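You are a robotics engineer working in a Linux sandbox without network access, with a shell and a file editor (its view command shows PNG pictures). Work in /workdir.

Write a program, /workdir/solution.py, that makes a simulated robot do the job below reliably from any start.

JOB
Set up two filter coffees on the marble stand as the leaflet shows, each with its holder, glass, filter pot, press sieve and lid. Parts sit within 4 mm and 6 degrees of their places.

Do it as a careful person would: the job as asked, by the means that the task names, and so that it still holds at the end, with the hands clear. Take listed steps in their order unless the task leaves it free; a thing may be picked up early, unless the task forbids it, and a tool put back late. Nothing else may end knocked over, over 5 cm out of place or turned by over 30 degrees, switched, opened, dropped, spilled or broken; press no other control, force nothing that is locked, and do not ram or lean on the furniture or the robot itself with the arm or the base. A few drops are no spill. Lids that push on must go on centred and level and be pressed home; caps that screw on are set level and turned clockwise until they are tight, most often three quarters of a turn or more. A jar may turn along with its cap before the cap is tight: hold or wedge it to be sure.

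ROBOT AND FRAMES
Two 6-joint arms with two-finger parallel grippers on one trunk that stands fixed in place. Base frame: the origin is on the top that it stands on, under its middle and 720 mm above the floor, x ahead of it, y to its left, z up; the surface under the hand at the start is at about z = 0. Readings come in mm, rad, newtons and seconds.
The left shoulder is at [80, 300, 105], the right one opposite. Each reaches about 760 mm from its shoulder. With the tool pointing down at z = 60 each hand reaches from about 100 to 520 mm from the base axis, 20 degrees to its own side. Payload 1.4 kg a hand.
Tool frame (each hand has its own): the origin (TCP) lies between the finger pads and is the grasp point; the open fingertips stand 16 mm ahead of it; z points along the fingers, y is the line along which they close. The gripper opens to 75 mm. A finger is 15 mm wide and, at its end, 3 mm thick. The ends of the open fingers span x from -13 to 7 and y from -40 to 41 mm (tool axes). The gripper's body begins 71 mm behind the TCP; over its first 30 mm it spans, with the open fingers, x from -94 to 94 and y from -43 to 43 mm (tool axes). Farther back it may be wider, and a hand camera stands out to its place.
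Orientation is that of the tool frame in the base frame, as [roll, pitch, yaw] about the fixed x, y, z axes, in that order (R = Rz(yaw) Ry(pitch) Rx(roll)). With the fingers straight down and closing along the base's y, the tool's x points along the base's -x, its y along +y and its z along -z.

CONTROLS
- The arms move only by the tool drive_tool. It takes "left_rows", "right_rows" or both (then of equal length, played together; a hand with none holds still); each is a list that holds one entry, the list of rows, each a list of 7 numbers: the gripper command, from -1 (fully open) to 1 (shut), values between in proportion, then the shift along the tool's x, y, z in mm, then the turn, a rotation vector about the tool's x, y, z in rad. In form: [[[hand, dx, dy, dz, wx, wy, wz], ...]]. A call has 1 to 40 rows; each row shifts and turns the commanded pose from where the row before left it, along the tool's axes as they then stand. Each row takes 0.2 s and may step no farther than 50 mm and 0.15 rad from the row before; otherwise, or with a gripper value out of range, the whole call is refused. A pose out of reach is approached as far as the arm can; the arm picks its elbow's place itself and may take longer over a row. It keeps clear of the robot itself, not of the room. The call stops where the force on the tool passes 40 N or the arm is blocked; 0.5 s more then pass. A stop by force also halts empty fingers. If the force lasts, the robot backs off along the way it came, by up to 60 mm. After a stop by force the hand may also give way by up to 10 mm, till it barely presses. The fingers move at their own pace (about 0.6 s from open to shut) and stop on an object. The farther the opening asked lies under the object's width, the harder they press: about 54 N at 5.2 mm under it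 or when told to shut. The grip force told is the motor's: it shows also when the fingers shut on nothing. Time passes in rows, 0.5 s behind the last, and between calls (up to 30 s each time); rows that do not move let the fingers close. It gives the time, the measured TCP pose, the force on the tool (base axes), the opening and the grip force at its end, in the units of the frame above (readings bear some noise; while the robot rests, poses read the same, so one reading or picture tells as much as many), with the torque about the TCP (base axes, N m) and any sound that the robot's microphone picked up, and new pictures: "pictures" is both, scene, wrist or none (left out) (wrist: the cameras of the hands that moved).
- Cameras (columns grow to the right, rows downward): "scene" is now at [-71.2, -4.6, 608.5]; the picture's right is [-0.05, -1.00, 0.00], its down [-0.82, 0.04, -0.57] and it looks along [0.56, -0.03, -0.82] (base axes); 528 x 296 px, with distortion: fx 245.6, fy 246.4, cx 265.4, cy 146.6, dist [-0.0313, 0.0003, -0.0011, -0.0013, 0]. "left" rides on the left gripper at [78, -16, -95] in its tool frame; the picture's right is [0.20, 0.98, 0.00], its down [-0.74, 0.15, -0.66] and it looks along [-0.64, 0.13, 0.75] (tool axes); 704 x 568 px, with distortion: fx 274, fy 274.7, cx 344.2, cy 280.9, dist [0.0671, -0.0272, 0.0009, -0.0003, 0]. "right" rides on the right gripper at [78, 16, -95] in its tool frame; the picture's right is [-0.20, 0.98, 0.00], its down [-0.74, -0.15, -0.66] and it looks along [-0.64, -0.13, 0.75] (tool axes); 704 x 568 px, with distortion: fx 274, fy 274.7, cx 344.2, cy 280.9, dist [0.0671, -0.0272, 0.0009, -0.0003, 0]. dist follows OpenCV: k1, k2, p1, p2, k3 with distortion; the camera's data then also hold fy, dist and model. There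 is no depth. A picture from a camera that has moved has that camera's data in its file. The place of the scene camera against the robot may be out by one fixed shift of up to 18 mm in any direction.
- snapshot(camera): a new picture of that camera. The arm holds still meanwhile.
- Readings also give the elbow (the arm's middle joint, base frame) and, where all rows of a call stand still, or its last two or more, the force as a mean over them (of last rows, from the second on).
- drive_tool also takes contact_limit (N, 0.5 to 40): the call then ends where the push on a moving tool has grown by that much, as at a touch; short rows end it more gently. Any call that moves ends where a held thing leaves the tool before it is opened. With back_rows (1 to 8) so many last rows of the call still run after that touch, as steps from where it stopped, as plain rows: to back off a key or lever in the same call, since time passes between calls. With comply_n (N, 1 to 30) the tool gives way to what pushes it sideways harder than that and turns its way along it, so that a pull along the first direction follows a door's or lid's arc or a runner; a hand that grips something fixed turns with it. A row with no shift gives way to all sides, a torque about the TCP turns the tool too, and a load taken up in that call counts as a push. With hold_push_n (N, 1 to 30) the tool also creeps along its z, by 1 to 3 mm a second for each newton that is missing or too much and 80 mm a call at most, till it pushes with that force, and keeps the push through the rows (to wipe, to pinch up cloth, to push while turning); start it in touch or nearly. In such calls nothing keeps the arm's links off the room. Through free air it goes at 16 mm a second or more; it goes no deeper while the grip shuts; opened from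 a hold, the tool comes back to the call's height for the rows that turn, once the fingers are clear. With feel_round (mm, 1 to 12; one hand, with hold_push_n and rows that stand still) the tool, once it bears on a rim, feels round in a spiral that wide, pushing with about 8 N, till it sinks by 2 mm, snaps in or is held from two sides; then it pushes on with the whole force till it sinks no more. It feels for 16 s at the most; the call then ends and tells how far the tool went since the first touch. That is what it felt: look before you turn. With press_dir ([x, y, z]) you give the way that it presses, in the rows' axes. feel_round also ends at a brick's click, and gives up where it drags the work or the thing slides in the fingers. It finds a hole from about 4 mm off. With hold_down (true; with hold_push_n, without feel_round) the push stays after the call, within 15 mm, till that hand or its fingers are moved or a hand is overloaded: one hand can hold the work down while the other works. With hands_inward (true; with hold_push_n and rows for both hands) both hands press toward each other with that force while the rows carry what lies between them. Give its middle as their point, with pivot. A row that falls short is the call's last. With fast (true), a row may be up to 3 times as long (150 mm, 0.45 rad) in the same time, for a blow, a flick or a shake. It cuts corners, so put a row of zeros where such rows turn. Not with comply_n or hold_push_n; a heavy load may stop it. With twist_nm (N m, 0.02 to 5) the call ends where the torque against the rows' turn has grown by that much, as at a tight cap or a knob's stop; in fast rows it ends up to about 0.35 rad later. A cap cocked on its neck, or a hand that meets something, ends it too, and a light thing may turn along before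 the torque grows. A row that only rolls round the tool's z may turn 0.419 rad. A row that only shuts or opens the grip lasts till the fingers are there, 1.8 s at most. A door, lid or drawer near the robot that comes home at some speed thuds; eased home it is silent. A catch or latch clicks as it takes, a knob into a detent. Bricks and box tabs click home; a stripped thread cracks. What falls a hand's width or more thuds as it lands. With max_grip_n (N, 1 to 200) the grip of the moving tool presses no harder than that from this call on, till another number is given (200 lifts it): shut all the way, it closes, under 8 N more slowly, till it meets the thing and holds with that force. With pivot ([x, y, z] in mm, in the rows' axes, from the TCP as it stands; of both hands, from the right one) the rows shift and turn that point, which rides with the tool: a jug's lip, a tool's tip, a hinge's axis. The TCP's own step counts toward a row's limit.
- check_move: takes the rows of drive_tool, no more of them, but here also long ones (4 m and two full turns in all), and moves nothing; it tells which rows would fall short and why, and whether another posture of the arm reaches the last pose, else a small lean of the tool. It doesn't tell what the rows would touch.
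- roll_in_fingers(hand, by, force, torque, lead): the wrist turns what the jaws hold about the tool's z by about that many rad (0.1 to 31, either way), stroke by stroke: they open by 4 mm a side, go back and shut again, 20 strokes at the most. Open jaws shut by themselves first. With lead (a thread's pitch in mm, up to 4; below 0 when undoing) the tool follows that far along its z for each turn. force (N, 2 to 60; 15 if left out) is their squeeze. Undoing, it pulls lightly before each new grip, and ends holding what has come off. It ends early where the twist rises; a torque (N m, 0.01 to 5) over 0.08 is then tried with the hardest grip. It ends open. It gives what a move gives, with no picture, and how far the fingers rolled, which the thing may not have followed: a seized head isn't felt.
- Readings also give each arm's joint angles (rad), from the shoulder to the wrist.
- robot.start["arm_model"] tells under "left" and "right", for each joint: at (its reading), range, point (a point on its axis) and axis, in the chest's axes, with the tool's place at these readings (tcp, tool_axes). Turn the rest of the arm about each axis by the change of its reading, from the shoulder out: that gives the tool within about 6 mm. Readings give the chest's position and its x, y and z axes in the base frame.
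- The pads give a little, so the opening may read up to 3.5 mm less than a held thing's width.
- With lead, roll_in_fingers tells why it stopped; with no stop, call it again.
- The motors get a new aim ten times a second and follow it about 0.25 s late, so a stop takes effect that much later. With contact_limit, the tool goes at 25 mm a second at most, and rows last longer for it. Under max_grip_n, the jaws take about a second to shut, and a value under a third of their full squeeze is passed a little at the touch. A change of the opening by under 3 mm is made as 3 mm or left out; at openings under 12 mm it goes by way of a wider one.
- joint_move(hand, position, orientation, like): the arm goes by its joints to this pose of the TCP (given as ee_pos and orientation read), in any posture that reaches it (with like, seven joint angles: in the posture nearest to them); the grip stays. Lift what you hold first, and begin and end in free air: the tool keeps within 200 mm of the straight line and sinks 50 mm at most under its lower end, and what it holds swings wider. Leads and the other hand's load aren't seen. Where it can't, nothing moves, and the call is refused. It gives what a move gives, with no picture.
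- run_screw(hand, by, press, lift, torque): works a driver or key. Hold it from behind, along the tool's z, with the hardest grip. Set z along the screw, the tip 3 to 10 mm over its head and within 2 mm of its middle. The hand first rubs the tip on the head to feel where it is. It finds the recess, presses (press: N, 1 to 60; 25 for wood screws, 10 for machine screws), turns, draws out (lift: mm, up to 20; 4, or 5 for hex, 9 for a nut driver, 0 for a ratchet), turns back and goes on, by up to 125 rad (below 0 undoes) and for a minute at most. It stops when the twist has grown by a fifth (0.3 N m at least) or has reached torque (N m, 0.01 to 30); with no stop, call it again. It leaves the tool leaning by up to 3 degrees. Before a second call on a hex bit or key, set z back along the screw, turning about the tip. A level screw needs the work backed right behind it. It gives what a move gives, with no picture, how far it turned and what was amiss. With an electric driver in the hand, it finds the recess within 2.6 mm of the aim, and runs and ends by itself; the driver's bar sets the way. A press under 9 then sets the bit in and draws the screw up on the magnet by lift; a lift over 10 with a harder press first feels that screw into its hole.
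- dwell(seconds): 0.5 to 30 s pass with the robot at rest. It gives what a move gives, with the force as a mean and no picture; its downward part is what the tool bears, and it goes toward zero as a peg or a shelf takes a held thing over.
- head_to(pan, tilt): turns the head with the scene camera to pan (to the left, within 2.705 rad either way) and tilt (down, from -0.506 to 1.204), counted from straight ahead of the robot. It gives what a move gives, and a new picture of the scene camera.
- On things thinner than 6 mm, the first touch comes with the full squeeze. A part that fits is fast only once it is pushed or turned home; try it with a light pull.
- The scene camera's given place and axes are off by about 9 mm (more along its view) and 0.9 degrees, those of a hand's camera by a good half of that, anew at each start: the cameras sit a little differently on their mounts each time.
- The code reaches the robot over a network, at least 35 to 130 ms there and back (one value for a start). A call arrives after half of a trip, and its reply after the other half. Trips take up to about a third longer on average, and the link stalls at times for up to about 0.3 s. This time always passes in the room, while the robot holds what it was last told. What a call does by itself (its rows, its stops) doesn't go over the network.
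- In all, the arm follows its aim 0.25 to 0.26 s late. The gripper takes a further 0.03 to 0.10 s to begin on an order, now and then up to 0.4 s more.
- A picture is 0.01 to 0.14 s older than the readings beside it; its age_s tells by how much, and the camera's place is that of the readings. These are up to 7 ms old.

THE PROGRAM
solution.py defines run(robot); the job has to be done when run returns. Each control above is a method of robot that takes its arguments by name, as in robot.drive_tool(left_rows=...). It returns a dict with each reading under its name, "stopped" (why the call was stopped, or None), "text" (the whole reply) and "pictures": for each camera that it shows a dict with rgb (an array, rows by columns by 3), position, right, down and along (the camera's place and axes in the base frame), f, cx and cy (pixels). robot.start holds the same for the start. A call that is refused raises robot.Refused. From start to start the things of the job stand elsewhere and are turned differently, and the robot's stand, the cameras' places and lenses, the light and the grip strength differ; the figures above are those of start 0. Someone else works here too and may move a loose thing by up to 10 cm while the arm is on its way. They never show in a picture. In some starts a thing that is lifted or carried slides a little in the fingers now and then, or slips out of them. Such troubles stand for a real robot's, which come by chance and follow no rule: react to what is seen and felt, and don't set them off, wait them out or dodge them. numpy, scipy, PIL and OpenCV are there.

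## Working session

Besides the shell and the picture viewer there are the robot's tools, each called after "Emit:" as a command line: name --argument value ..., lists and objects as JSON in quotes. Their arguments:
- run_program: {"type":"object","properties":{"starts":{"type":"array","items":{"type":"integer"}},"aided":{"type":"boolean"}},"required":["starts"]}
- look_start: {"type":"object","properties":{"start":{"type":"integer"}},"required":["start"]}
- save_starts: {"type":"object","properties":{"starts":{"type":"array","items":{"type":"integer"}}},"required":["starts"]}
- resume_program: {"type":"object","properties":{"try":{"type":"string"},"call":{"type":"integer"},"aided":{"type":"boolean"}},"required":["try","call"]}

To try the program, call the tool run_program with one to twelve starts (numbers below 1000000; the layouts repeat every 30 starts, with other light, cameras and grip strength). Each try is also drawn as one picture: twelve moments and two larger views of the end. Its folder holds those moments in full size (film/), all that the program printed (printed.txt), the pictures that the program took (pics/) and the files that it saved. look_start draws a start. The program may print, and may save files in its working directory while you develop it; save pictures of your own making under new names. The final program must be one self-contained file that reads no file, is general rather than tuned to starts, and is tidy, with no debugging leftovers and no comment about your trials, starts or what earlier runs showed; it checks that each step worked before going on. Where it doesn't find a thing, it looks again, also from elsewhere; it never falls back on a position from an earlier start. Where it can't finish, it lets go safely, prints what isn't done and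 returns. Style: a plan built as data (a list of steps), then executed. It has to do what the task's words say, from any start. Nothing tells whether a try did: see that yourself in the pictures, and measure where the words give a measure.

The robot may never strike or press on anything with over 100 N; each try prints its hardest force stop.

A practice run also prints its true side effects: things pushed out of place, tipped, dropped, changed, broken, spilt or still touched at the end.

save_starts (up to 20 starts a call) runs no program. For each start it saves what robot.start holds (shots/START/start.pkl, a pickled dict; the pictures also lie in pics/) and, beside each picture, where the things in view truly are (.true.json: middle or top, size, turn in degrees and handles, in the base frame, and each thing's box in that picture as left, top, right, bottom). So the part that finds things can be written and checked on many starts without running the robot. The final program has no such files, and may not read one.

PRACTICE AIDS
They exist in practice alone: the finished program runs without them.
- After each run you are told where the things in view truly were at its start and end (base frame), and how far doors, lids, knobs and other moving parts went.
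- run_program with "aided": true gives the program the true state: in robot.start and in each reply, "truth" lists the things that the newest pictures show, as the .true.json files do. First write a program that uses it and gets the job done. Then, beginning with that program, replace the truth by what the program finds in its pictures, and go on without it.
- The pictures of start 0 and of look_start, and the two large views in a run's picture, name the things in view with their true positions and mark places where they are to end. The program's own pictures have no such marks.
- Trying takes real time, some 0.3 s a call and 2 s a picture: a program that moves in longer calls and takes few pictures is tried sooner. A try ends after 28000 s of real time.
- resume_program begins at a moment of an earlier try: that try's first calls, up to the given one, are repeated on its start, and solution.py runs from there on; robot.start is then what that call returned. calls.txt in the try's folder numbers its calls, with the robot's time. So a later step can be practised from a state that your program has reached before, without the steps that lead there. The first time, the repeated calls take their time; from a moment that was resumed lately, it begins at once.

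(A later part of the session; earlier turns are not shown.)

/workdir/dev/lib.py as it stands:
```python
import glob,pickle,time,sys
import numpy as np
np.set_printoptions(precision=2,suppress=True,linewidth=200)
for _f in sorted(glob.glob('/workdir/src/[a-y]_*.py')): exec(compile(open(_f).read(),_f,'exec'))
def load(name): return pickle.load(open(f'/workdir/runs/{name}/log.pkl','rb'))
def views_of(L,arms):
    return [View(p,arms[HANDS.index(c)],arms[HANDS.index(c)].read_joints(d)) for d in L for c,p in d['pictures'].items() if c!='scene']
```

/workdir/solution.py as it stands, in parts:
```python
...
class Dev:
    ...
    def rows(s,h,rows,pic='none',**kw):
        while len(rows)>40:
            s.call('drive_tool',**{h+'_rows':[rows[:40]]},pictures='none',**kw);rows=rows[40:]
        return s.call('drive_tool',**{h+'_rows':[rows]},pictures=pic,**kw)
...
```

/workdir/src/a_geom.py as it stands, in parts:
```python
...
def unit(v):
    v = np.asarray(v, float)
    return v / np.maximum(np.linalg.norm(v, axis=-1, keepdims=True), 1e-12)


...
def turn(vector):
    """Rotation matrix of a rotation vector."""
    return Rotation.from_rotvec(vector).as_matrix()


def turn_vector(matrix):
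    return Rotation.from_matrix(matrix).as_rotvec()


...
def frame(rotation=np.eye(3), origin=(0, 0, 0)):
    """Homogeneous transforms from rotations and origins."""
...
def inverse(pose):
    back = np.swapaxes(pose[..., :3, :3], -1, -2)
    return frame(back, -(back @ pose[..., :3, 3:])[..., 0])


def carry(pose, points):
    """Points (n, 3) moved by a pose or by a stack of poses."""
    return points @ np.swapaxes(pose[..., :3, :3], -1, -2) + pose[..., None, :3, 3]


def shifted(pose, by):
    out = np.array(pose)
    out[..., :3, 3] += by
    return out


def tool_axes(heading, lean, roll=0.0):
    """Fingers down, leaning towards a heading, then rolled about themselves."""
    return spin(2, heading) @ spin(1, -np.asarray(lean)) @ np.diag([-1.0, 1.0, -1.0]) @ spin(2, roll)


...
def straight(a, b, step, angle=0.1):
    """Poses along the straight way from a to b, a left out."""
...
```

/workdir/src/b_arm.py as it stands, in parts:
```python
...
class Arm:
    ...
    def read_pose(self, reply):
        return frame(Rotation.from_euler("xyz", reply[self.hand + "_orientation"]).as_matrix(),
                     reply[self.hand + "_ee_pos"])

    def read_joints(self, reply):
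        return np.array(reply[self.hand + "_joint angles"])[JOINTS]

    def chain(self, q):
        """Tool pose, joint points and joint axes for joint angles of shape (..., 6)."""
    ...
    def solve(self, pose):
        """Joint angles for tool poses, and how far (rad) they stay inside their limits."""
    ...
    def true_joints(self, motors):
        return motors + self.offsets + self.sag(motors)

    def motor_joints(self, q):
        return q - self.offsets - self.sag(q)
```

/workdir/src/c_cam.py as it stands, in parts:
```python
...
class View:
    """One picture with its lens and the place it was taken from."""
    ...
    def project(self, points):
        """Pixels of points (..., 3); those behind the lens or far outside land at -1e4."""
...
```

```bash
cd /workdir && cat > dev/rig0.py <<'EOF'
import pickle,time
np.set_printoptions(precision=2,suppress=True,linewidth=200)
class Rig0:
    def __init__(s,robot,cal=None):
        s.robot=robot;s.r=robot.start;s.log=[dict(s.r)]
        s.arm={h:Arm(h,s.r) for h in HANDS}
        if cal is not None:
            for k,h in enumerate(HANDS):
                a=s.arm[h];x=np.array(cal[12*k:12*k+12]);a.offsets=x[:6]*DEG
                a.mount=frame(turn(x[9:12]*DEG)@a.given_mount[:3,:3],a.given_mount[:3,3]+x[6:9])
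        s.aim={h:s.arm[h].read_pose(s.r) for h in HANDS};s.g={h:-1. for h in HANDS}
    def call(s,name,tag=None,**kw):
        r=getattr(s.robot,name)(**kw);d=dict(r);d['call']=(name,kw);d['tag']=tag;d['aim']=dict(s.aim);s.log.append(d)
        if 'left_ee_pos' in r: s.r=r
        return r
    def q(s,h): return s.arm[h].true_joints(s.arm[h].read_joints(s.r))
    def pose(s,h): return s.arm[h].chain(s.q(h))[0]
    def drive(s,h,Q,pic=False,tag=None,still=0,**kw):
        a=s.arm[h];rows=[]
        for T in (a.chain(a.motor_joints(np.array(Q)))[0] if len(Q) else []):
            for U in straight(s.aim[h],T,45,0.14):
                d=inverse(s.aim[h])@U;s.aim[h]=U
                rows.append([float(s.g[h]),*map(float,d[:3,3]),*map(float,turn_vector(d[:3,:3]))])
        rows+=[[float(s.g[h]),0,0,0,0,0,0]]*still
        for i in range(0,len(rows),40):
            r=s.call('drive_tool',tag,**{h+'_rows':[rows[i:i+40]]},pictures='wrist' if pic and i+40>=len(rows) else 'none',**kw)
            if r['stopped']:
                print('STOP',h,r['stopped'],r[h+'_ft_force']);s.aim[h]=a.read_pose(r);break
        return r
    def goq(s,h,q1,**kw):
        q0=s.q(h);n=2+int(np.abs(q1-q0).max()/0.1)
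        return s.drive(h,np.linspace(q0,q1,n)[1:],**kw)
    def goj(s,h,T,**kw):
        q,sp=s.arm[h].solve(T)
        if sp<0.01: print('unreachable',h,T[:3,3],q,sp);return None
        return s.goq(h,q,**kw)
    def go(s,h,T,step=30,**kw):
        Q,sp=s.arm[h].solve(straight(s.pose(h),T,step))
        if sp.min()<0.0: print('unreachable line',h,T[:3,3],Q[sp.argmin()],sp.min());return None
        return s.drive(h,Q,**kw)
    def grip(s,h,width,**kw):
        s.g[h]=1-2*width/75;return s.drive(h,[],still=1,**kw)
    def lag(s,h): return s.arm[h].read_pose(s.r)[:3,3]-s.aim[h][:3,3]
    def snap(s,h,tag=None): return s.drive(h,[],still=1,pic=True,tag=tag)
    def save(s): pickle.dump(s.log,open('log.pkl','wb'))
CAL2=[-0.06,0.54,0.01,-0.44,0.52,-2.23,0.27,3.14,11.09,0.,-0.44,-0.01,0.91,0.57,-0.18,-0.9,1.89,2.13,1.47,-4.81,-0.22,-0.17,-0.18,0.1]
EOF
cat > dev/e2.py <<'EOF'
def run(robot):
    D=Rig0(robot,CAL2)
    try: body(D)
    finally: D.save()
def body(D):
    S={'left':1,'right':-1};O={'left':'right','right':'left'}
    def home(h): D.goj(h,frame(tool_axes(0,25*DEG),[330,S[h]*300,190]))
    def observe(h,P,head,lean,tag,off=(25,0,85)):
        R=tool_axes(-S[h]*head*DEG,lean*DEG);return D.goj(h,frame(R,np.array(P)-R@off),pic=True,tag=tag,still=1)
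    home('left');home('right')
    # the gripper from several sides
    for head,lean,roll in [(0,20,0),(0,20,-70),(0,20,75),(-50,70,0)]:
        T=frame(tool_axes(head*DEG,lean*DEG,roll*DEG),[340,40,160]);D.goj('left',T)
        P=(T@[0,0,-50,1])[:3]
        observe('right',P,65,50,'grip',(25,0,130));observe('right',P,40,50,'grip',(25,0,130))
        if roll==0 and head==0:
            D.grip('left',0,pic=True,tag='shut');D.snap('right','gripshut');D.grip('left',75)
        home('right')
    home('left')
    for name,h,xy,z,yaw,w in [('holder','left',(215-10*np.cos(52*DEG),366-10*np.sin(52*DEG)),48,52,0),('pot','left',(289,152),58,-20,0),('sieve','left',(442,304),44,0,0),('lid','left',(182,257),42,-10,0),('glass','right',(417,-292),80,0,0)]:
        lean=25*DEG if name=='sieve' else 0
        T=frame(tool_axes(yaw*DEG,lean),[*xy,z])
        D.goj(h,shifted(T,[0,0,75]),pic=True,tag=name+' above',still=1)
        D.go(h,shifted(T,[0,0,35]),pic=True,tag=name+' near',still=1)
        D.go(h,T,step=8,pic=True,tag=name+' at',still=1);print(name,'lag',D.lag(h))
        r=D.grip(h,0,pic=True,tag=name+' shut',max_grip_n=20);print(r[h+'_grip_width'],r[h+'_gripper_force'],r['stopped'])
        r=D.go(h,shifted(T,[0,0,85]),step=15,pic=True,tag=name+' lifted',still=1);print(r[h+'_grip_width'],r[h+'_gripper_force'],D.lag(h),r[h+'_ft_force'])
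        o=O[h]
        for head,l,z2 in [(0,15,170),(50,40,200),(50,70,220)]:
            U=frame(tool_axes(-S[h]*head*DEG,l*DEG),[340,S[h]*30,z2]);D.goj(h,U)
            P=(U@[0,0,20,1])[:3]
            observe(o,P,65,50,name+' shown');observe(o,P,35,40,name+' shown')
        home(o);home(h)
        D.goj(h,shifted(T,[0,0,85]));D.go(h,shifted(T,[0,0,10]),step=15);D.go(h,T,step=4,pic=True,tag=name+' back')
        D.grip(h,75);D.go(h,shifted(T,[0,0,85]),step=15);home(h)
    for x in (270,380):
      for head,lean,roll in [(-50,10,0),(-50,35,0),(-90,20,0)]:
        R=tool_axes(head*DEG,lean*DEG);D.goj('left',frame(R,np.array([x,0,17])-R@[15,0,70]),pic=True,tag='stand',still=1)
    home('left')
EOF
cat src/[abc]_*.py dev/rig0.py dev/e2.py > solution.py
```

```text
(no output)
```

Emit:
run_program --starts '[2]' --aided true

```text
start 2: the program crashed; ended at 181 s after 118 calls; force stops 1, the hardest at 47 N; side effects: none; picture: runs/006_start2/film.png
truly, at the start (base frame, mm): marble stand middle [329.0, 0.0, 9.0], turned -13.0 degrees; glass holder middle [215.0, 366.0, 34.0], turned 52.0 degrees; coffee glass middle [384.0, 441.0, 27.0], turned -25.0 degrees; filter pot middle [289.0, 152.0, 39.0], turned 18.0 degrees; press sieve middle [442.0, 304.0, 27.0], turned -144.0 degrees; filter lid middle [182.0, 257.0, 26.0], turned -57.0 degrees; glass holder middle [239.0, -360.0, 34.0], turned 66.0 degrees; coffee glass middle [417.0, -292.0, 50.0], turned 71.0 degrees; filter pot middle [342.0, -153.0, 39.0], turned -48.0 degrees; press sieve middle [337.0, -376.0, 23.0], turned 83.0 degrees; filter lid middle [182.0, -228.0, 26.0], turned 85.0 degrees; left filter coffee parts board middle [291.0, 265.0, 5.0], turned -106.0 degrees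; right filter coffee parts board middle [305.0, -240.0, 5.0], turned -93.0 degrees; filter coffee leaflet middle [572.0, 20.0, 133.0], turned -90.0 degrees
truly, at the end (base frame, mm): marble stand middle [329.0, 0.0, 9.0], turned -13.0 degrees; glass holder middle [215.0, 366.0, 34.0], turned 52.0 degrees; coffee glass middle [384.0, 441.0, 27.0], turned -25.0 degrees; filter pot middle [283.0, 101.0, 29.0], turned 69.0 degrees; press sieve middle [442.0, 304.0, 27.0], turned -144.0 degrees; filter lid middle [173.0, 270.0, 26.0], turned -62.0 degrees; glass holder middle [239.0, -360.0, 34.0], turned 66.0 degrees; coffee glass middle [417.0, -292.0, 50.0], turned 71.0 degrees; filter pot middle [336.0, -135.0, 39.0], turned -66.0 degrees; press sieve middle [337.0, -376.0, 23.0], turned 83.0 degrees; filter lid middle [182.0, -228.0, 26.0], turned 85.0 degrees; right filter coffee parts board middle [305.0, -240.0, 5.0], turned -93.0 degrees; left filter coffee parts board middle [291.0, 265.0, 5.0], turned -106.0 degrees
STOP right stopped in row 11 (right hand): the force on the tool passed its limit at 47 N (the readings are from after the stop) (hand on the other arm); the commanded pose is now the measured one [0.6, -0.6, -1.7]
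holder lag [ -10.16 -257.9    -2.52]
0.0 41.5 None
0.0 42.1 [  -6.92 -259.53  -88.06] [-0.4, 1.8, -1.0]
pot lag [-108.23  -28.62   55.42]
0.0 0.0 None
0.0 0.1 [-105.77  -30.37  -28.97] [-0.7, -1.7, 1.1]
sieve lag [-233.91 -138.2    38.93]
0.0 0.1 None
0.0 0.1 [-256.19 -187.38  -22.58] [0.7, 3.0, -1.9]
lid lag [-37.5 -44.6 151.2]
0.0 41.6 None
0.0 41.5 [-35.77 -44.37  66.67] [-1.1, -0.2, 0.5]
unreachable right [ 417. -292.  155.] [0.02 0.55 1.   1.59 1.57 0.02] -0.05488078389161344
glass lag [-263.75  -15.97    1.29]
0.2 0.1 None
unreachable line right [ 417. -292.  165.] [0.02 0.56 0.94 1.64 1.57 0.02] -0.10541534289301135
Traceback (most recent call last):
  File "solution.py", line 362, in run
    try: body(D)
         ~~~~^^^
  File "solution.py", line 386, in body
    r=D.go(h,shifted(T,[0,0,85]),step=15,pic=True,tag=name+' lifted',still=1);print(r[h+'_grip_width'],r[h+'_gripper_force'],D.lag(h),r[h+'_ft_force'])
                                                                                    ~^^^^^^^^^^^^^^^^^
TypeError: 'NoneType' object is not subscriptable
```

```bash
cd /workdir && cat > dev/t2.py <<'EOF'
exec(open('/workdir/dev/lib.py').read())
L=load('006_start2');arms=[Arm(h,L[0]) for h in HANDS]
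for i,d in enumerate(L[1:30],1):
    print(i,d['tag'],[k for k in d['call'][1] if 'rows' in k],[a.read_pose(d)[:3,3]-d['aim'][a.hand][:3,3] for a in arms],d['left_ee_pos'],d['left_joint angles'],d['stopped'],[ (k,v) for k,v in d.items() if k not in L[0] and k not in('call','tag','aim','truth') and 'allow' not in k])
EOF
python3 dev/t2.py | cut -c1-330
```

```text
1 None ['left_rows'] [array([ 0.26, -0.09,  0.2 ]), array([ 0. ,  0.3, -0.1])] [329.5, 296.4, 195.9] [0.003, -0.22, 0.0, 1.756, 1.157, 1.566, 0.04] None []
2 None ['right_rows'] [array([ 0.36, -0.69, -1.  ]), array([ 0.29, -0.51,  0.88])] [329.6, 295.8, 194.7] [0.005, -0.222, 0.0, 1.759, 1.155, 1.566, 0.04] None []
3 None ['left_rows'] [array([-1.78, -0.46,  0.68]), array([ 0.29, -0.31,  0.88])] [336.5, 36.9, 168.5] [0.78, 0.304, 0.0, 1.292, 1.271, 1.799, 0.784] None []
4 grip ['right_rows'] [array([-1.78, -0.46,  0.88]), array([ 0.28, -1.29,  0.81])] [336.5, 36.9, 168.7] [0.78, 0.304, 0.0, 1.292, 1.271, 1.799, 0.784] None []
5 grip ['right_rows'] [array([-1.78, -0.46,  0.88]), array([ 0.8 ,  1.02, -0.4 ])] [336.5, 36.9, 168.7] [0.78, 0.304, 0.0, 1.292, 1.271, 1.799, 0.784] None []
6 shut ['left_rows'] [array([-1.38, -0.06, -0.42]), array([ 0.9 ,  0.92, -0.3 ])] [336.9, 37.3, 167.4] [0.778, 0.311, 0.0, 1.286, 1.276, 1.801, 0.785] None [('left_mean force', [-0.64, 0.8, -0.66]), ('right_mean force', [0.0, -0.64, -1.3])]
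7 gripshut ['right_rows'] [array([-1.38, -0.06, -0.42]), array([ 0.9 ,  0.92, -0.3 ])] [336.9, 37.3, 167.4] [0.778, 0.311, 0.0, 1.286, 1.276, 1.801, 0.785] None [('left_mean force', [-0.19, 0.52, -0.49]), ('right_mean force', [-0.04, -0.42, -1.24])]
8 None ['left_rows'] [array([-1.08,  0.34,  0.98]), array([ 0.9 ,  1.02, -0.3 ])] [337.2, 37.7, 168.8] [0.78, 0.311, 0.0, 1.281, 1.281, 1.805, 0.785] None [('left_mean force', [-1.31, 1.6, -1.52]), ('right_mean force', [-0.28, -0.75, -1.07])]
9 None ['right_rows'] [array([-1.08,  0.24,  1.08]), array([-0.31,  1.19,  0.08])] [337.2, 37.6, 168.9] [0.78, 0.311, 0.0, 1.279, 1.281, 1.805, 0.785] None []
10 None ['left_rows'] [array([-0.58,  0.07, -1.49]), array([-0.41,  1.19, -0.02])] [339.5, 38.2, 167.0] [0.745, 0.112, 0.0, 1.578, 1.176, 1.794, 1.967] None []
11 grip ['right_rows'] [array([-0.78,  0.17, -1.39]), array([ 0.38, -1.09, -0.99])] [339.3, 38.3, 167.1] [0.745, 0.112, 0.0, 1.576, 1.178, 1.794, 1.969] None []
12 grip ['right_rows'] [array([-0.88, -0.03, -1.39]), array([ 0.8 ,  0.22, -0.2 ])] [339.2, 38.1, 167.1] [0.747, 0.112, 0.0, 1.576, 1.178, 1.794, 1.969] None []
13 None ['right_rows'] [array([ 37.42, -58.83, -10.99]), array([ -3.51, 179.39,  75.78])] [377.5, -20.7, 157.5] [0.799, 0.208, 0.0, 1.581, 0.908, 1.82, 2.084] stopped in row 11 (right hand): the force on the tool passed its limit at 47 N (the readings are from after the stop) (hand on the other arm); the commanded pose is now th
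14 None ['left_rows'] [array([ 20.13, -61.58, -19.56]), array([  4.9, -11.1,  -8.7])] [357.0, -22.6, 147.2] [0.908, 0.415, 0.0, 1.26, 1.035, 1.859, 0.278] None [('left hand out of reach, approached as far as the arm can', 'row 21 (row 21: the arm would meet the other arm; short by 3.0 mm and 0.105 rad)'), ('stops so far', '1, th
15 grip ['right_rows'] [array([ 20.23, -61.58, -19.56]), array([ 42.78, -92.29, -53.89])] [357.1, -22.6, 147.2] [0.908, 0.415, 0.0, 1.26, 1.035, 1.859, 0.278] None [('right hand out of reach, approached as far as the arm can', 'row 1 (row 1: the arm would meet the other arm; short by 4.0 mm and 0.087 rad)'), ('stops so far', '1,
16 grip ['right_rows'] [array([ 20.43, -62.18, -19.46]), array([  56.  , -115.48,  -75.2 ])] [357.3, -23.2, 147.3] [0.909, 0.415, 0.0, 1.26, 1.031, 1.859, 0.276] None [('right hand out of reach, approached as far as the arm can', 'row 11 (row 11: the arm would meet the other arm; short by 7.0 mm and 0.017 rad)'), ('stops so far'
17 None ['right_rows'] [array([ 20.33, -62.28, -19.46]), array([-175.01,   -9.41, -105.62])] [357.2, -23.3, 147.3] [0.909, 0.415, 0.0, 1.26, 1.031, 1.859, 0.276] None [('right hand out of reach, approached as far as the arm can', "row 12 (row 12: the arm would meet the robot's body; short by 10.0 mm and 0.017 rad)"), ('stops so 
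18 None ['left_rows'] [array([ 19.98, -62.66, -17.2 ]), array([-175.01,   -9.31, -105.62])] [358.0, -25.7, 151.6] [1.061, 0.054, 0.0, 2.47, -0.897, 2.316, 0.372] None [('stops so far', '1, the hardest at 47 N')]
19 grip ['right_rows'] [array([ 19.98, -62.66, -17.3 ]), array([-121.69, -305.8 , -197.1 ])] [358.0, -25.7, 151.5] [1.061, 0.054, 0.0, 2.47, -0.897, 2.316, 0.372] None [('right hand out of reach, approached as far as the arm can', "row 1 (row 1: the arm would meet the robot's body; short by 30.0 mm and 0.14 rad)"), ('stops so fa
20 grip ['right_rows'] [array([ 19.98, -62.66, -17.3 ]), array([ -94.26, -327.03, -195.65])] [358.0, -25.7, 151.5] [1.061, 0.054, 0.0, 2.47, -0.897, 2.316, 0.372] None [('right hand out of reach, approached as far as the arm can', "row 1 (row 1: the arm would meet the robot's body; short by 26.0 mm and 0.14 rad)"), ('stops so fa
21 None ['right_rows'] [array([ 19.98, -62.66, -17.4 ]), array([-175.11,   -9.31, -105.62])] [358.0, -25.7, 151.4] [1.061, 0.054, 0.0, 2.47, -0.897, 2.316, 0.372] None [('right hand out of reach, approached as far as the arm can', "row 1 (row 1: the arm would meet the robot's body; short by 33.0 mm and 0.122 rad)"), ('stops so f
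22 None ['left_rows'] [array([-123.84, -123.99, -122.  ]), array([-175.11,   -9.31, -105.62])] [205.4, 172.5, 73.7] [0.792, -0.782, 0.0, 2.583, 0.873, 1.909, 1.464] None [('stops so far', '1, the hardest at 47 N')]
23 holder above ['left_rows'] [array([ -11.1 , -249.13,  -76.97]), array([-175.11,   -9.41, -105.62])] [199.9, 106.4, 50.0] [1.126, -0.496, 0.0, 2.578, 0.724, 2.056, 2.042] None [('left hand out of reach, approached as far as the arm can', 'row 3 (row 3: joint 6 at its end (1 is at the shoulder); short by 32.0 mm and 0.122 rad)'
24 holder near ['left_rows'] [array([ -10.6 , -254.2 ,  -37.14]), array([-175.11,   -9.31, -105.62])] [201.1, 101.7, 49.8] [1.14, -0.48, 0.0, 2.578, 0.703, 2.07, 2.053] None [('left hand out of reach, approached as far as the arm can', 'row 1 (row 1: joint 6 at its end (1 is at the shoulder); short by 34.0 mm and 0.07 rad)'), ('
25 holder at ['left_rows'] [array([ -10.16, -257.9 ,   -2.52]), array([-175.11,   -9.31, -105.62])] [202.1, 98.3, 49.3] [1.141, -0.461, 0.0, 2.571, 0.693, 2.07, 2.054] None [('left hand out of reach, approached as far as the arm can', 'row 1 (row 1: joint 6 at its end (1 is at the shoulder); short by 36.0 mm and 0.087 rad)'), ('
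26 holder shut ['left_rows'] [array([  -9.06, -259.2 ,   -1.22]), array([-175.11,   -9.31, -105.62])] [203.2, 97.0, 50.6] [1.145, -0.463, 0.0, 2.571, 0.684, 2.077, 2.053] None [('left_mean force', [0.1, 0.03, -0.24]), ('right_mean force', [0.32, 0.27, 0.07]), ('stops so far', '1, the hardest at 47 N')]
27 holder lifted ['left_rows'] [array([  -6.92, -259.53,  -88.06]), array([-175.11,   -9.31, -105.62])] [203.9, 95.9, 48.9] [1.15, -0.45, 0.0, 2.571, 0.677, 2.084, 2.056] None [('left hand out of reach, approached as far as the arm can', 'row 1 (row 1: joint 6 at its end (1 is at the shoulder); short by 37.0 mm and 0.087 rad)'),
28 None ['left_rows'] [array([-130.25,   58.51, -129.87]), array([-175.21,   -9.31, -105.62])] [207.6, 86.2, 48.1] [1.157, -0.408, 0.0, 2.559, 0.634, 2.093, 2.051] None [('left hand out of reach, approached as far as the arm can', 'row 1 (row 1: joint 6 at its end (1 is at the shoulder); short by 31.0 mm and 0.07 rad)'), ('stops
29 holder shown ['right_rows'] [array([-130.25,   58.61, -129.87]), array([-172.28, -291.86, -142.87])] [207.6, 86.3, 48.1] [1.157, -0.408, 0.0, 2.559, 0.634, 2.093, 2.051] None [('right hand out of reach, approached as far as the arm can', "row 1 (row 1: the arm would meet the robot's body; short by 30.0 mm and 0.14 rad)"), ('s
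```

```bash
cd /workdir && cat > dev/t3.py <<'EOF'
exec(open('/workdir/dev/lib.py').read());exec(open('/workdir/dev/rig0.py').read())
from PIL import Image
L=load('006_start2')
class Rb: start=L[0]
D=Rig0(Rb,CAL2);arms=[D.arm[h] for h in HANDS]
def virtual(v,target,size=600,span=260,up=UP):
    c=v.pose[:3,3];z=unit(target-c);x=unit(np.cross(z,up));y=np.cross(z,x)
    g=(np.arange(size)-size/2)*span/size
    P=target+g[None,:,None]*x+g[:,None,None]*y
    uv=v.project(P).astype(np.float32)
    im=cv2.remap(v.rgb,uv[...,0],uv[...,1],cv2.INTER_CUBIC)
    def pr(X):
        d=X-c;s=np.linalg.norm(target-c)/(d@z);return np.stack([d@x*s,d@y*s],-1)*size/span+size/2
    return im,pr
ims=[]
for i in (4,5,7,11,12):
    d=L[i];v=View(d['pictures']['right'],arms[1],arms[1].read_joints(d))
    T=arms[0].chain(arms[0].true_joints(arms[0].read_joints(d)))[0]
    im,pr=virtual(v,(T@[-10,0,-70,1])[:3],560,300,-T[:3,2])
    im=(255*(im/255.)**0.6).astype(np.uint8)
    print(i,carry(inverse(T),v.pose[None,:3,3]))
    for k,col in enumerate([(255,0,0),(0,255,0),(0,0,255)]):
        for s in range(-100,101,20):
            e=np.zeros(3);e[k]=s;cv2.circle(im,tuple(pr(carry(T,e[None]))[0].astype(int)),2 if s<=0 else 3,col,-1)
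    cv2.circle(im,tuple(pr((T@arms[0].mount)[None,:3,3])[0].astype(int)),4,(255,255,0),-1)
    ims.append(im)
ims.append(cv2.resize(L[6]['pictures']['left']['rgb'],(560,560)))
Image.fromarray(np.vstack([np.hstack(ims[:3]),np.hstack(ims[3:])])).save('v/a.png')
EOF
python3 dev/t3.py
```

```text
4 [[  54.81 -184.98 -178.72]]
5 [[ 118.52 -124.52 -200.72]]
7 [[ 119.77 -123.83 -202.34]]
11 [[ 192.35  -10.42 -180.81]]
12 [[ 158.08   68.01 -204.16]]
```

View /workdir/v/a.png

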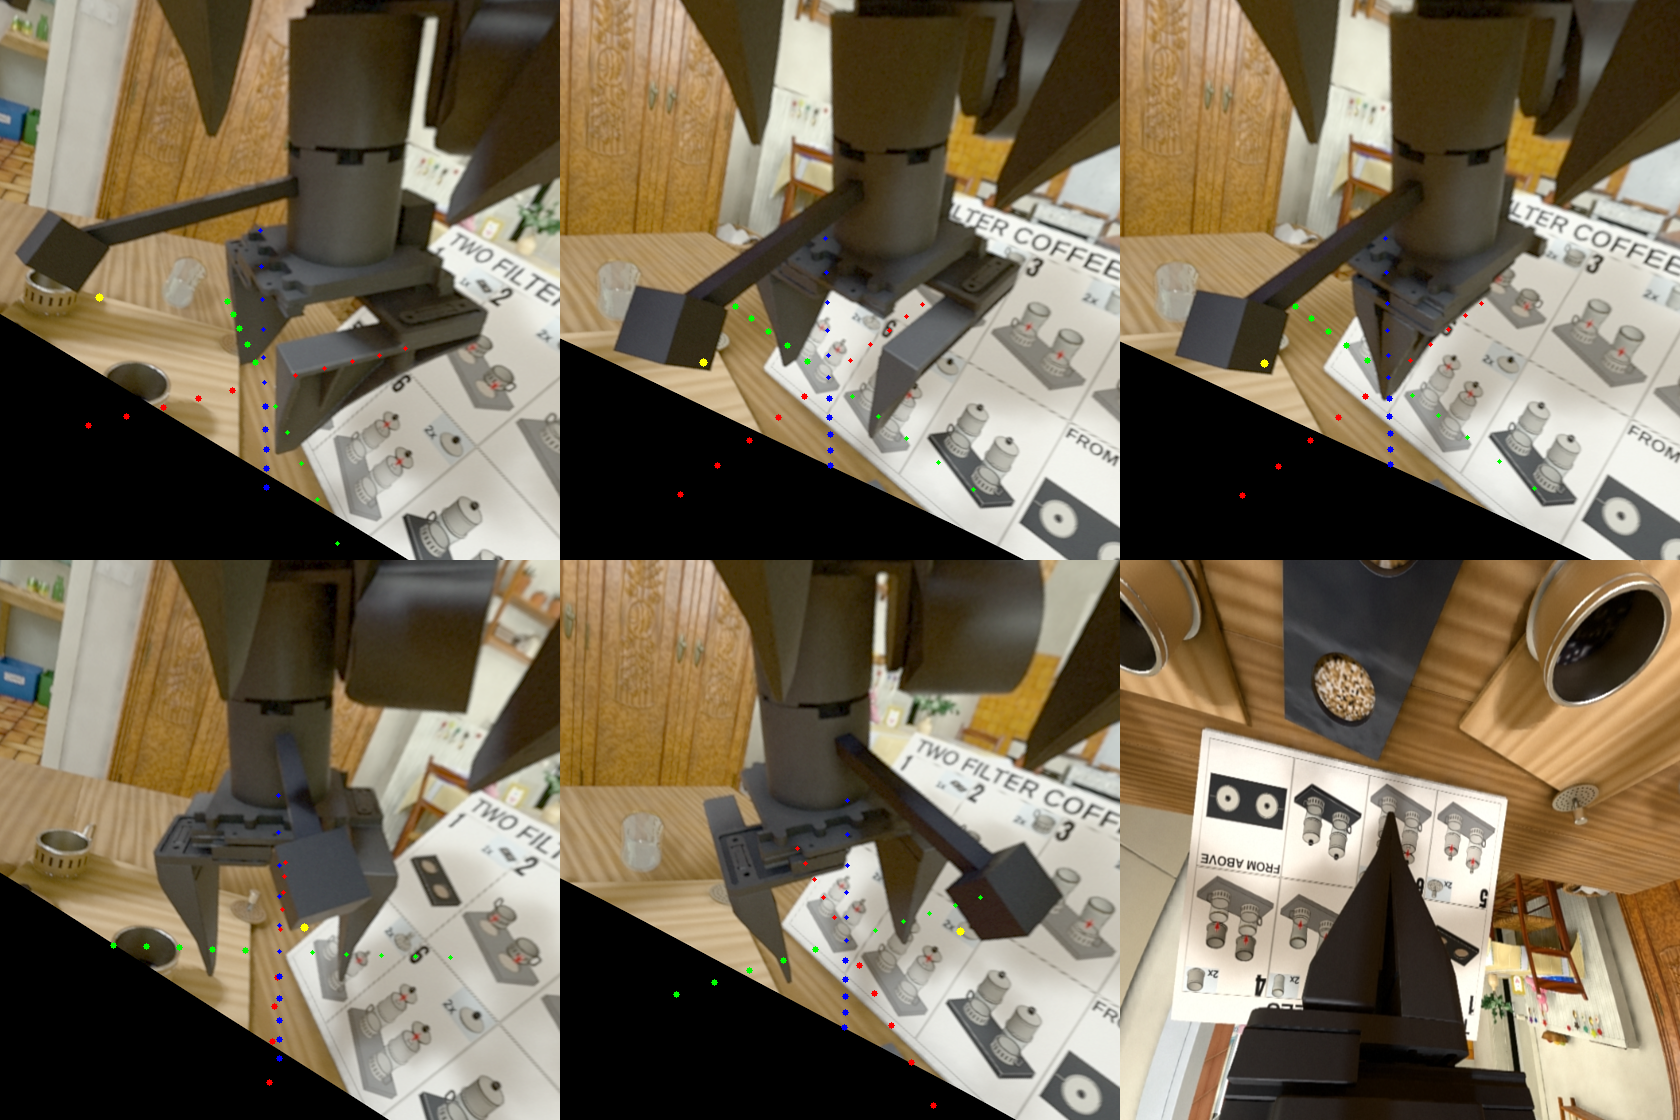

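```bash
cd /workdir && python3 - <<'EOF'
s=open('dev/rig0.py').read()
s=s.replace("""        a=s.arm[h];rows=[]
""","""        a=s.arm[h];rows=[]
        g=gap(s.aim[h],a.read_pose(s.r))
        if g[0]>8 or g[1]>0.04: print('resync',h,g);s.aim[h]=a.read_pose(s.r)
        if len(Q):
            o='left' if h=='right' else 'right'
            A=s.balls(h,np.array(Q));B=s.balls(o,s.q(o))
            d=(np.linalg.norm(A[:,:,None,:3]-B[None,None,:,:3],axis=-1)-A[:,:,None,3]-B[:,3]).min()
            if d<4: print('too close',h,tag,d);return None
""")
s=s.replace("""            if r['stopped']:
""","""            if r['stopped'] or any('out of reach' in k for k in r):
                print([(k,v) for k,v in r.items() if 'out of reach' in k])
""")
s=s.replace("""    def goq(""","""    def balls(s,h,Q):
        T,P,_=s.arm[h].chain(Q);sd=s.arm[h].side
        B=np.array([[0,y*42,5,10] for y in(-1,1)]+[[-8,y*45,-20,17] for y in(-1,1)]+[[x,y*48,z,22] for y in(-1,1) for x,z in((-10,-45),(-45,-58),(-78,-72))]+[[x,y,-88,26] for x in(-70,-40,-12) for y in(-24,24)]+[[-44,0,z,34] for z in(-115,-145,-175,-200)]+[[92,-19*sd,-111,26],[55,-13*sd,-118,14],[20,-8*sd,-124,14]],float)
        X=[np.concatenate([carry(T,B[:,:3]),np.broadcast_to(B[:,3:],T.shape[:-2]+(len(B),1))],-1)]
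        for i,j,rad in((1,2,45),(2,3,48),(3,4,45)):
            for f in np.linspace(0,1,5): X.append(np.concatenate([P[...,i,:]*(1-f)+P[...,j,:]*f,np.full(T.shape[:-2]+(1,),rad)],-1)[...,None,:])
        return np.concatenate(X,-2)
    def goq(""")
open('dev/rig0.py','w').write(s)
EOF
cat > dev/e2.py <<'EOF'
def run(robot):
    D=Rig0(robot,CAL2)
    try: body(D)
    finally: D.save()
def body(D):
    S={'left':1,'right':-1};O={'left':'right','right':'left'}
    def home(h): D.goj(h,frame(tool_axes(0,25*DEG),[330,S[h]*300,190]))
    def ready(h): D.goj(h,frame(tool_axes(-S[h]*40*DEG,50*DEG),[330,S[h]*230,190]))
    def observe(h,P,head,lean,tag,off=(25,0,75)):
        R=tool_axes(-S[h]*head*DEG,lean*DEG);return D.go(h,frame(R,np.array(P)-R@off),pic=True,tag=tag,still=1)
    home('left');home('right')
    for name,h,xy,z,yaw,w in [('holder','left',(215-10*np.cos(52*DEG),366-10*np.sin(52*DEG)),52,52,0),('pot','left',(289,152),60,-20,0),('sieve','left',(442,304),46,0,0),('lid','left',(182,257),44,-10,0),('glass','right',(417,-292),80,0,0)]:
        lean=25*DEG if name in('sieve','glass') else 0
        T=frame(tool_axes(yaw*DEG,lean),[*xy,z])
        D.goj(h,shifted(T,[0,0,75]),pic=True,tag=name+' above',still=1)
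        D.go(h,shifted(T,[0,0,35]),pic=True,tag=name+' near',still=1)
        D.go(h,T,step=8,pic=True,tag=name+' at',still=1);print(name,'lag',D.lag(h))
        r=D.grip(h,0,pic=True,tag=name+' shut',max_grip_n=20);print(r[h+'_grip_width'],r[h+'_gripper_force'],r['stopped'])
        r=D.go(h,shifted(T,[0,0,85]),step=15,pic=True,tag=name+' lifted',still=1);print(r[h+'_grip_width'],r[h+'_gripper_force'],D.lag(h),r[h+'_ft_force'])
        o=O[h];home(h)
        for head,l,z2,ol in [(60,25,190,45),(60,50,220,60),(60,80,240,50)]:
            U=frame(tool_axes(-S[h]*head*DEG,l*DEG),[340,S[h]*30,z2]);D.goj(h,U)
            P=(U@[0,0,25,1])[:3]
            ready(o);observe(o,P,75,ol,name+' shown');observe(o,P+[0,0,-35],50,ol+10,name+' shown');ready(o)
        home(o);home(h)
        D.goj(h,shifted(T,[0,0,85]));D.go(h,shifted(T,[0,0,10]),step=15);D.go(h,T,step=4,pic=True,tag=name+' back')
        D.grip(h,75);D.go(h,shifted(T,[0,0,85]),step=15);home(h)
    for x in (270,380):
      for head,lean,roll in [(-50,10,0),(-50,35,0),(-90,20,0)]:
        R=tool_axes(head*DEG,lean*DEG);D.goj('left',frame(R,np.array([x,0,17])-R@[15,0,85]),pic=True,tag='stand',still=1)
    home('left')
EOF
cat src/[abc]_*.py dev/rig0.py dev/e2.py > solution.py
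```

```text
(no output)
```

Emit:
run_program --starts '[2]' --aided true

```text
start 2: the program ran to its end; ended at 271 s after 134 calls; force stops 0; side effects: none; picture: runs/007_start2/film.png
truly, at the start (base frame, mm): marble stand middle [329.0, 0.0, 9.0], turned -13.0 degrees; glass holder middle [215.0, 366.0, 34.0], turned 52.0 degrees; coffee glass middle [384.0, 441.0, 27.0], turned -25.0 degrees; filter pot middle [289.0, 152.0, 39.0], turned 18.0 degrees; press sieve middle [442.0, 304.0, 27.0], turned -144.0 degrees; filter lid middle [182.0, 257.0, 26.0], turned -57.0 degrees; glass holder middle [239.0, -360.0, 34.0], turned 66.0 degrees; coffee glass middle [417.0, -292.0, 50.0], turned 71.0 degrees; filter pot middle [342.0, -153.0, 39.0], turned -48.0 degrees; press sieve middle [337.0, -376.0, 23.0], turned 83.0 degrees; filter lid middle [182.0, -228.0, 26.0], turned 85.0 degrees; left filter coffee parts board middle [291.0, 265.0, 5.0], turned -106.0 degrees; right filter coffee parts board middle [305.0, -240.0, 5.0], turned -93.0 degrees; filter coffee leaflet middle [572.0, 20.0, 133.0], turned -90.0 degrees
truly, at the end (base frame, mm): marble stand middle [329.0, 0.0, 9.0], turned -13.0 degrees; glass holder middle [216.0, 363.0, 34.0], turned 52.0 degrees; coffee glass middle [384.0, 441.0, 27.0], turned -25.0 degrees; filter pot middle [295.0, 144.0, 39.0], turned 17.0 degrees; press sieve middle [440.0, 301.0, 27.0], turned -145.0 degrees; filter lid middle [181.0, 255.0, 26.0], turned -56.0 degrees; glass holder middle [239.0, -360.0, 34.0], turned 66.0 degrees; coffee glass middle [422.0, -287.0, 50.0], turned 72.0 degrees; filter pot middle [342.0, -153.0, 39.0], turned -48.0 degrees; press sieve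 middle [337.0, -376.0, 23.0], turned 83.0 degrees; filter lid middle [182.0, -228.0, 26.0], turned 85.0 degrees; left filter coffee parts board middle [291.0, 265.0, 5.0], turned -106.0 degrees; right filter coffee parts board middle [305.0, -240.0, 5.0], turned -93.0 degrees; filter coffee leaflet middle [572.0, 20.0, 133.0], turned -90.0 degrees
holder lag [0.6  1.34 0.76]
58.2 15.6 None
58.2 16.0 [ 0.36  1.3  -0.85] [-1.8, 0.8, -0.7]
too close right holder shown -21.683253743594516
too close right holder shown -16.383618971657448
too close right holder shown 0.7110320707801989
too close right holder shown 0.8046037925953264
pot lag [0.4  0.55 0.62]
57.3 16.3 None
57.3 16.4 [-1.13  2.1  -2.07] [-3.2, 1.2, -4.6]
too close right pot shown -22.159491093238046
too close right pot shown -14.038152159299877
too close right pot shown 1.6860597262579375
resync left (np.float64(8.351778483592934), np.float64(0.026116482407452013))
too close right pot shown -1.0899621451288226
resync left (np.float64(8.017036036518633), np.float64(0.027021716666583498))
sieve lag [0.83 2.4  1.22]
12.6 16.2 None
12.6 16.4 [ 0.66  1.72 -3.28] [-0.8, -0.4, -0.6]
too close right sieve shown -21.34284012054093
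too close right sieve shown -16.32458158729394
too close right sieve shown 2.6575863586433606
too close right sieve shown -0.22509626734799681
lid lag [0.73 1.19 0.69]
14.6 15.9 None
14.6 16.5 [-0.93  0.52 -1.82] [1.7, 1.3, -1.6]
too close right lid shown -21.186622755918656
too close right lid shown -12.962848421652929
too close right lid shown 3.284907888157253
too close right lid shown 0.9940173008407207
glass lag [-0.6   0.03  3.43]
57.4 16.4 None
57.4 16.0 [-2.93 -0.25 -2.5 ] [2.4, -0.6, 0.7]
too close left glass shown -23.250052420092835
too close left glass shown -16.249479027570434
too close left glass shown 1.1093594131080806
too close left glass shown 1.9899512100151746
resync right (np.float64(10.287971692082998), np.float64(0.038032219742325825))
resync right (np.float64(8.76879453105838), np.float64(0.03631654838660633))
```

```bash
cd /workdir && cat > dev/t2.py <<'EOF'
exec(open('/workdir/dev/lib.py').read())
L=load('007_start2');arms=[Arm(h,L[0]) for h in HANDS]
for i,d in enumerate(L[1:52],1):
    h=[k for k in d['call'][1] if 'rows' in k][0][:-5];a=arms[HANDS.index(h)]
    if h!='left': continue
    T=a.read_pose(d);A=d['aim'][h]
    print(i,d['tag'],len(d['call'][1][h+'_rows'][0]),round(d['time_s']-L[i-1]['time_s'],1),T[:3,3]-A[:3,3],turn_vector(T[:3,:3]@A[:3,:3].T)/DEG,(a.read_joints(d)-a.solve(A)[0])/DEG,[ (k) for k,v in d.items() if k not in L[0] and k not in('call','tag','aim','truth') and 'allow' not in k and 'mean' not in k])
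EOF
python3 dev/t2.py | cut -c1-250
cat > dev/vw.py <<'EOF'
exec(open('/workdir/dev/lib.py').read());exec(open('/workdir/dev/rig0.py').read())
from PIL import Image
def virtual(v,target,size=600,span=260,up=UP):
    c=v.pose[:3,3];z=unit(target-c);x=unit(np.cross(z,up));y=np.cross(z,x)
    g=(np.arange(size)-size/2)*span/size
    P=target+g[None,:,None]*x+g[:,None,None]*y
    uv=v.project(P).astype(np.float32)
    im=cv2.remap(v.rgb,uv[...,0],uv[...,1],cv2.INTER_CUBIC)
    def pr(X):
        d=X-c;s=np.linalg.norm(target-c)/(d@z);return np.stack([d@x*s,d@y*s],-1)*size/span+size/2
    return im,pr
def sheet(ims,cols,name='v/a.png'):
    ims=list(ims)+[np.zeros_like(ims[0])]*(-len(ims)%cols)
    Image.fromarray(np.vstack([np.hstack(ims[i:i+cols]) for i in range(0,len(ims),cols)])).save('/workdir/'+name)
def rig(L,cal):
    class Rb: start=L[0]
    return Rig0(Rb,cal)
def toolpose(a,d): return a.chain(a.true_joints(a.read_joints(d)))[0]
EOF
cat > dev/t3.py <<'EOF'
exec(open('/workdir/dev/vw.py').read())
L=load('007_start2');D=rig(L,CAL2)
ims=[]
for n in ('holder','glass','pot','sieve','lid'):
  for t in ('near','lifted','shown'):
    for d in L[1:]:
      if d['tag']==n+' '+t:
        (c,p),=d['pictures'].items();h='right' if n=='glass' else 'left'
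        v=View(p,D.arm[c],D.arm[c].read_joints(d));T=toolpose(D.arm[h],d)
        P=(T@[0,0,22,1])[:3]+(0,0,-35*(t=='near'))
        ims.append(virtual(v,P,360,110,-T[:3,2])[0]);print(n,t,c,end='; ')
sheet(ims,4)
EOF
python3 dev/t3.py
```

```text
1 None 7 2.0 [ 0.66 -0.89 -0.7 ] [ 0.16  0.27 -0.4 ] [ 0.26  0.4  -0.11  0.04  0.15 -0.19] []
3 holder above 11 2.7 [0.78 0.31 0.84] [ 0.27 -0.03 -0.39] [ 0.28  0.12 -0.25  0.07  0.27 -0.08] []
4 holder near 3 1.2 [-0.63  0.84  1.06] [ 0.24 -0.08 -0.16] [-0.01 -0.19 -0.18  0.18  0.27 -0.26] []
5 holder at 6 1.8 [0.6  1.34 0.76] [ 0.32 -0.07 -0.27] [-0.01 -0.11 -0.15 -0.06  0.27 -0.26] []
6 holder shut 1 2.2 [-0.    0.94 -0.24] [-0.02  0.04  0.13] [-0.24  0.24 -0.09 -0.06  0.04 -0.08] []
7 holder lifted 7 2.0 [ 0.36  1.3  -0.85] [0.12 0.15 0.13] [-0.12  0.34 -0.01 -0.23  0.15 -0.08] []
8 None 10 2.7 [-2.14 -1.29 -2.6 ] [-0.    0.55  0.21] [ 0.26 -0.11  0.57  0.04  0.15  0.38] []
9 None 8 2.4 [ 0.13  1.05 -1.4 ] [0.45 0.26 0.24] [ 0.02  0.25 -0.13  0.31  0.3   0.11] []
12 None 6 1.8 [-0.78  0.49 -4.93] [0.94 0.58 0.12] [ 0.35  0.49 -0.01  0.62  0.7  -0.01] []
16 None 9 2.5 [-0.58  0.75 -6.27] [0.83 1.03 0.23] [ 0.16  0.22  0.24  1.03  0.3  -0.01] []
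21 None 13 3.3 [-2.94 -0.19 -1.4 ] [-0.12  0.78 -0.24] [-0.03  0.    0.17  0.55 -0.25 -0.3 ] []
22 None 10 2.7 [0.36 0.3  0.15] [ 0.03  0.22 -0.04] [ 0.11  0.34 -0.18  0.12  0.15  0.15] []
23 None 5 1.6 [-1.14  0.42  0.42] [ 0.24 -0.08  0.01] [-0.01 -0.34  0.2   0.06  0.27  0.03] []
24 holder back 3 1.2 [-1.    0.14  0.16] [ 0.32 -0.07 -0.16] [ 0.11 -0.51  0.25 -0.06  0.27 -0.08] []
25 None 1 1.0 [-1.2   0.34  0.26] [ 0.32 -0.07 -0.04] [-0.01 -0.51  0.25  0.06  0.27 -0.08] []
26 None 6 1.8 [-0.74  0.5  -1.75] [ 0.26  0.05 -0.04] [-0.01 -0.18  0.51 -0.4   0.27  0.03] []
27 None 10 2.5 [-1.94  0.21 -0.6 ] [0.01 0.15 0.32] [ 0.09 -0.28  0.34  0.15  0.15  0.33] []
28 pot above 7 2.0 [ 0.48  1.62 -1.78] [-0.09 -0.07  0.04] [-0.31 -0.24  0.71 -0.58 -0.09 -0.29] []
29 pot near 3 1.2 [-0.39  1.28 -1.66] [-0.11 -0.13  0.04] [-0.25 -0.35  0.72 -0.59 -0.09 -0.12] []
30 pot at 6 1.8 [0.4  0.55 0.62] [-0.21 -0.23  0.15] [-0.14 -0.38  0.2  -0.21 -0.09 -0.01] []
31 pot shut 1 2.0 [-0.    0.55 -0.58] [-0.04 -0.1   0.04] [-0.02 -0.04  0.2  -0.21  0.03 -0.01] []
32 pot lifted 7 2.0 [-1.13  2.1  -2.07] [ 0.34  0.33 -0.07] [-0.14 -0.03  0.68 -0.18  0.14 -0.18] []
33 None 6 1.9 [-0.54 -0.09 -3.1 ] [0.35 0.68 0.1 ] [0.26 0.29 0.29 0.04 0.43 0.21] []
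34 None 8 2.2 [-0.47  3.95 -1.7 ] [0.76 0.52 0.22] [-0.26  0.08  0.04  0.71  0.19 -0.18] []
37 None 6 2.5 [-2.18  2.29 -7.53] [0.99 1.14 0.1 ] [ 0.01  0.27  0.62  0.62  0.07 -0.01] []
41 None 9 3.6 [ 1.12 -0.25 -2.97] [-0.02  0.43  0.24] [-0.06  0.28  0.24 -0.29  0.13  0.27] []
46 None 13 3.3 [-0.94 -2.79  1.9 ] [-0.94 -0.35 -0.38] [-0.03 -0.4   0.06 -0.02 -1.05  0.1 ] []
47 None 6 1.8 [ 3.67 -4.6   3.13] [-0.88 -0.84 -0.26] [ 0.27  0.26 -1.27 -0.24 -0.37 -0.01] []
48 None 6 1.7 [ 4.37 -4.25  3.89] [-0.96 -1.07 -0.2 ] [ 0.09 -0.16 -0.88 -0.44 -0.26 -0.01] []
49 pot back 4 1.6 [ 4.8  -4.85  4.22] [-0.89 -1.21 -0.37] [ 0.38 -0.04 -1.01 -0.27 -0.09 -0.01] []
50 None 1 1.0 [-0.5  0.6 -0.7] [0.22 0.29 0.12] [-0.01  0.12  0.11  0.06 -0.01  0.09] []
51 None 6 1.8 [-0.63  1.6  -1.87] [-0.08  0.34  0.21] [-0.31 -0.14  0.68 -0.24 -0.26 -0.12] []
holder near left; holder lifted left; holder shown right; holder shown right; glass near right; glass lifted right; glass shown left; glass shown left; pot near left; pot lifted left; pot shown right; pot shown right; sieve near left; sieve lifted left; sieve shown right; sieve shown right; lid near left; lid lifted left; lid shown right; lid shown right; 
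```

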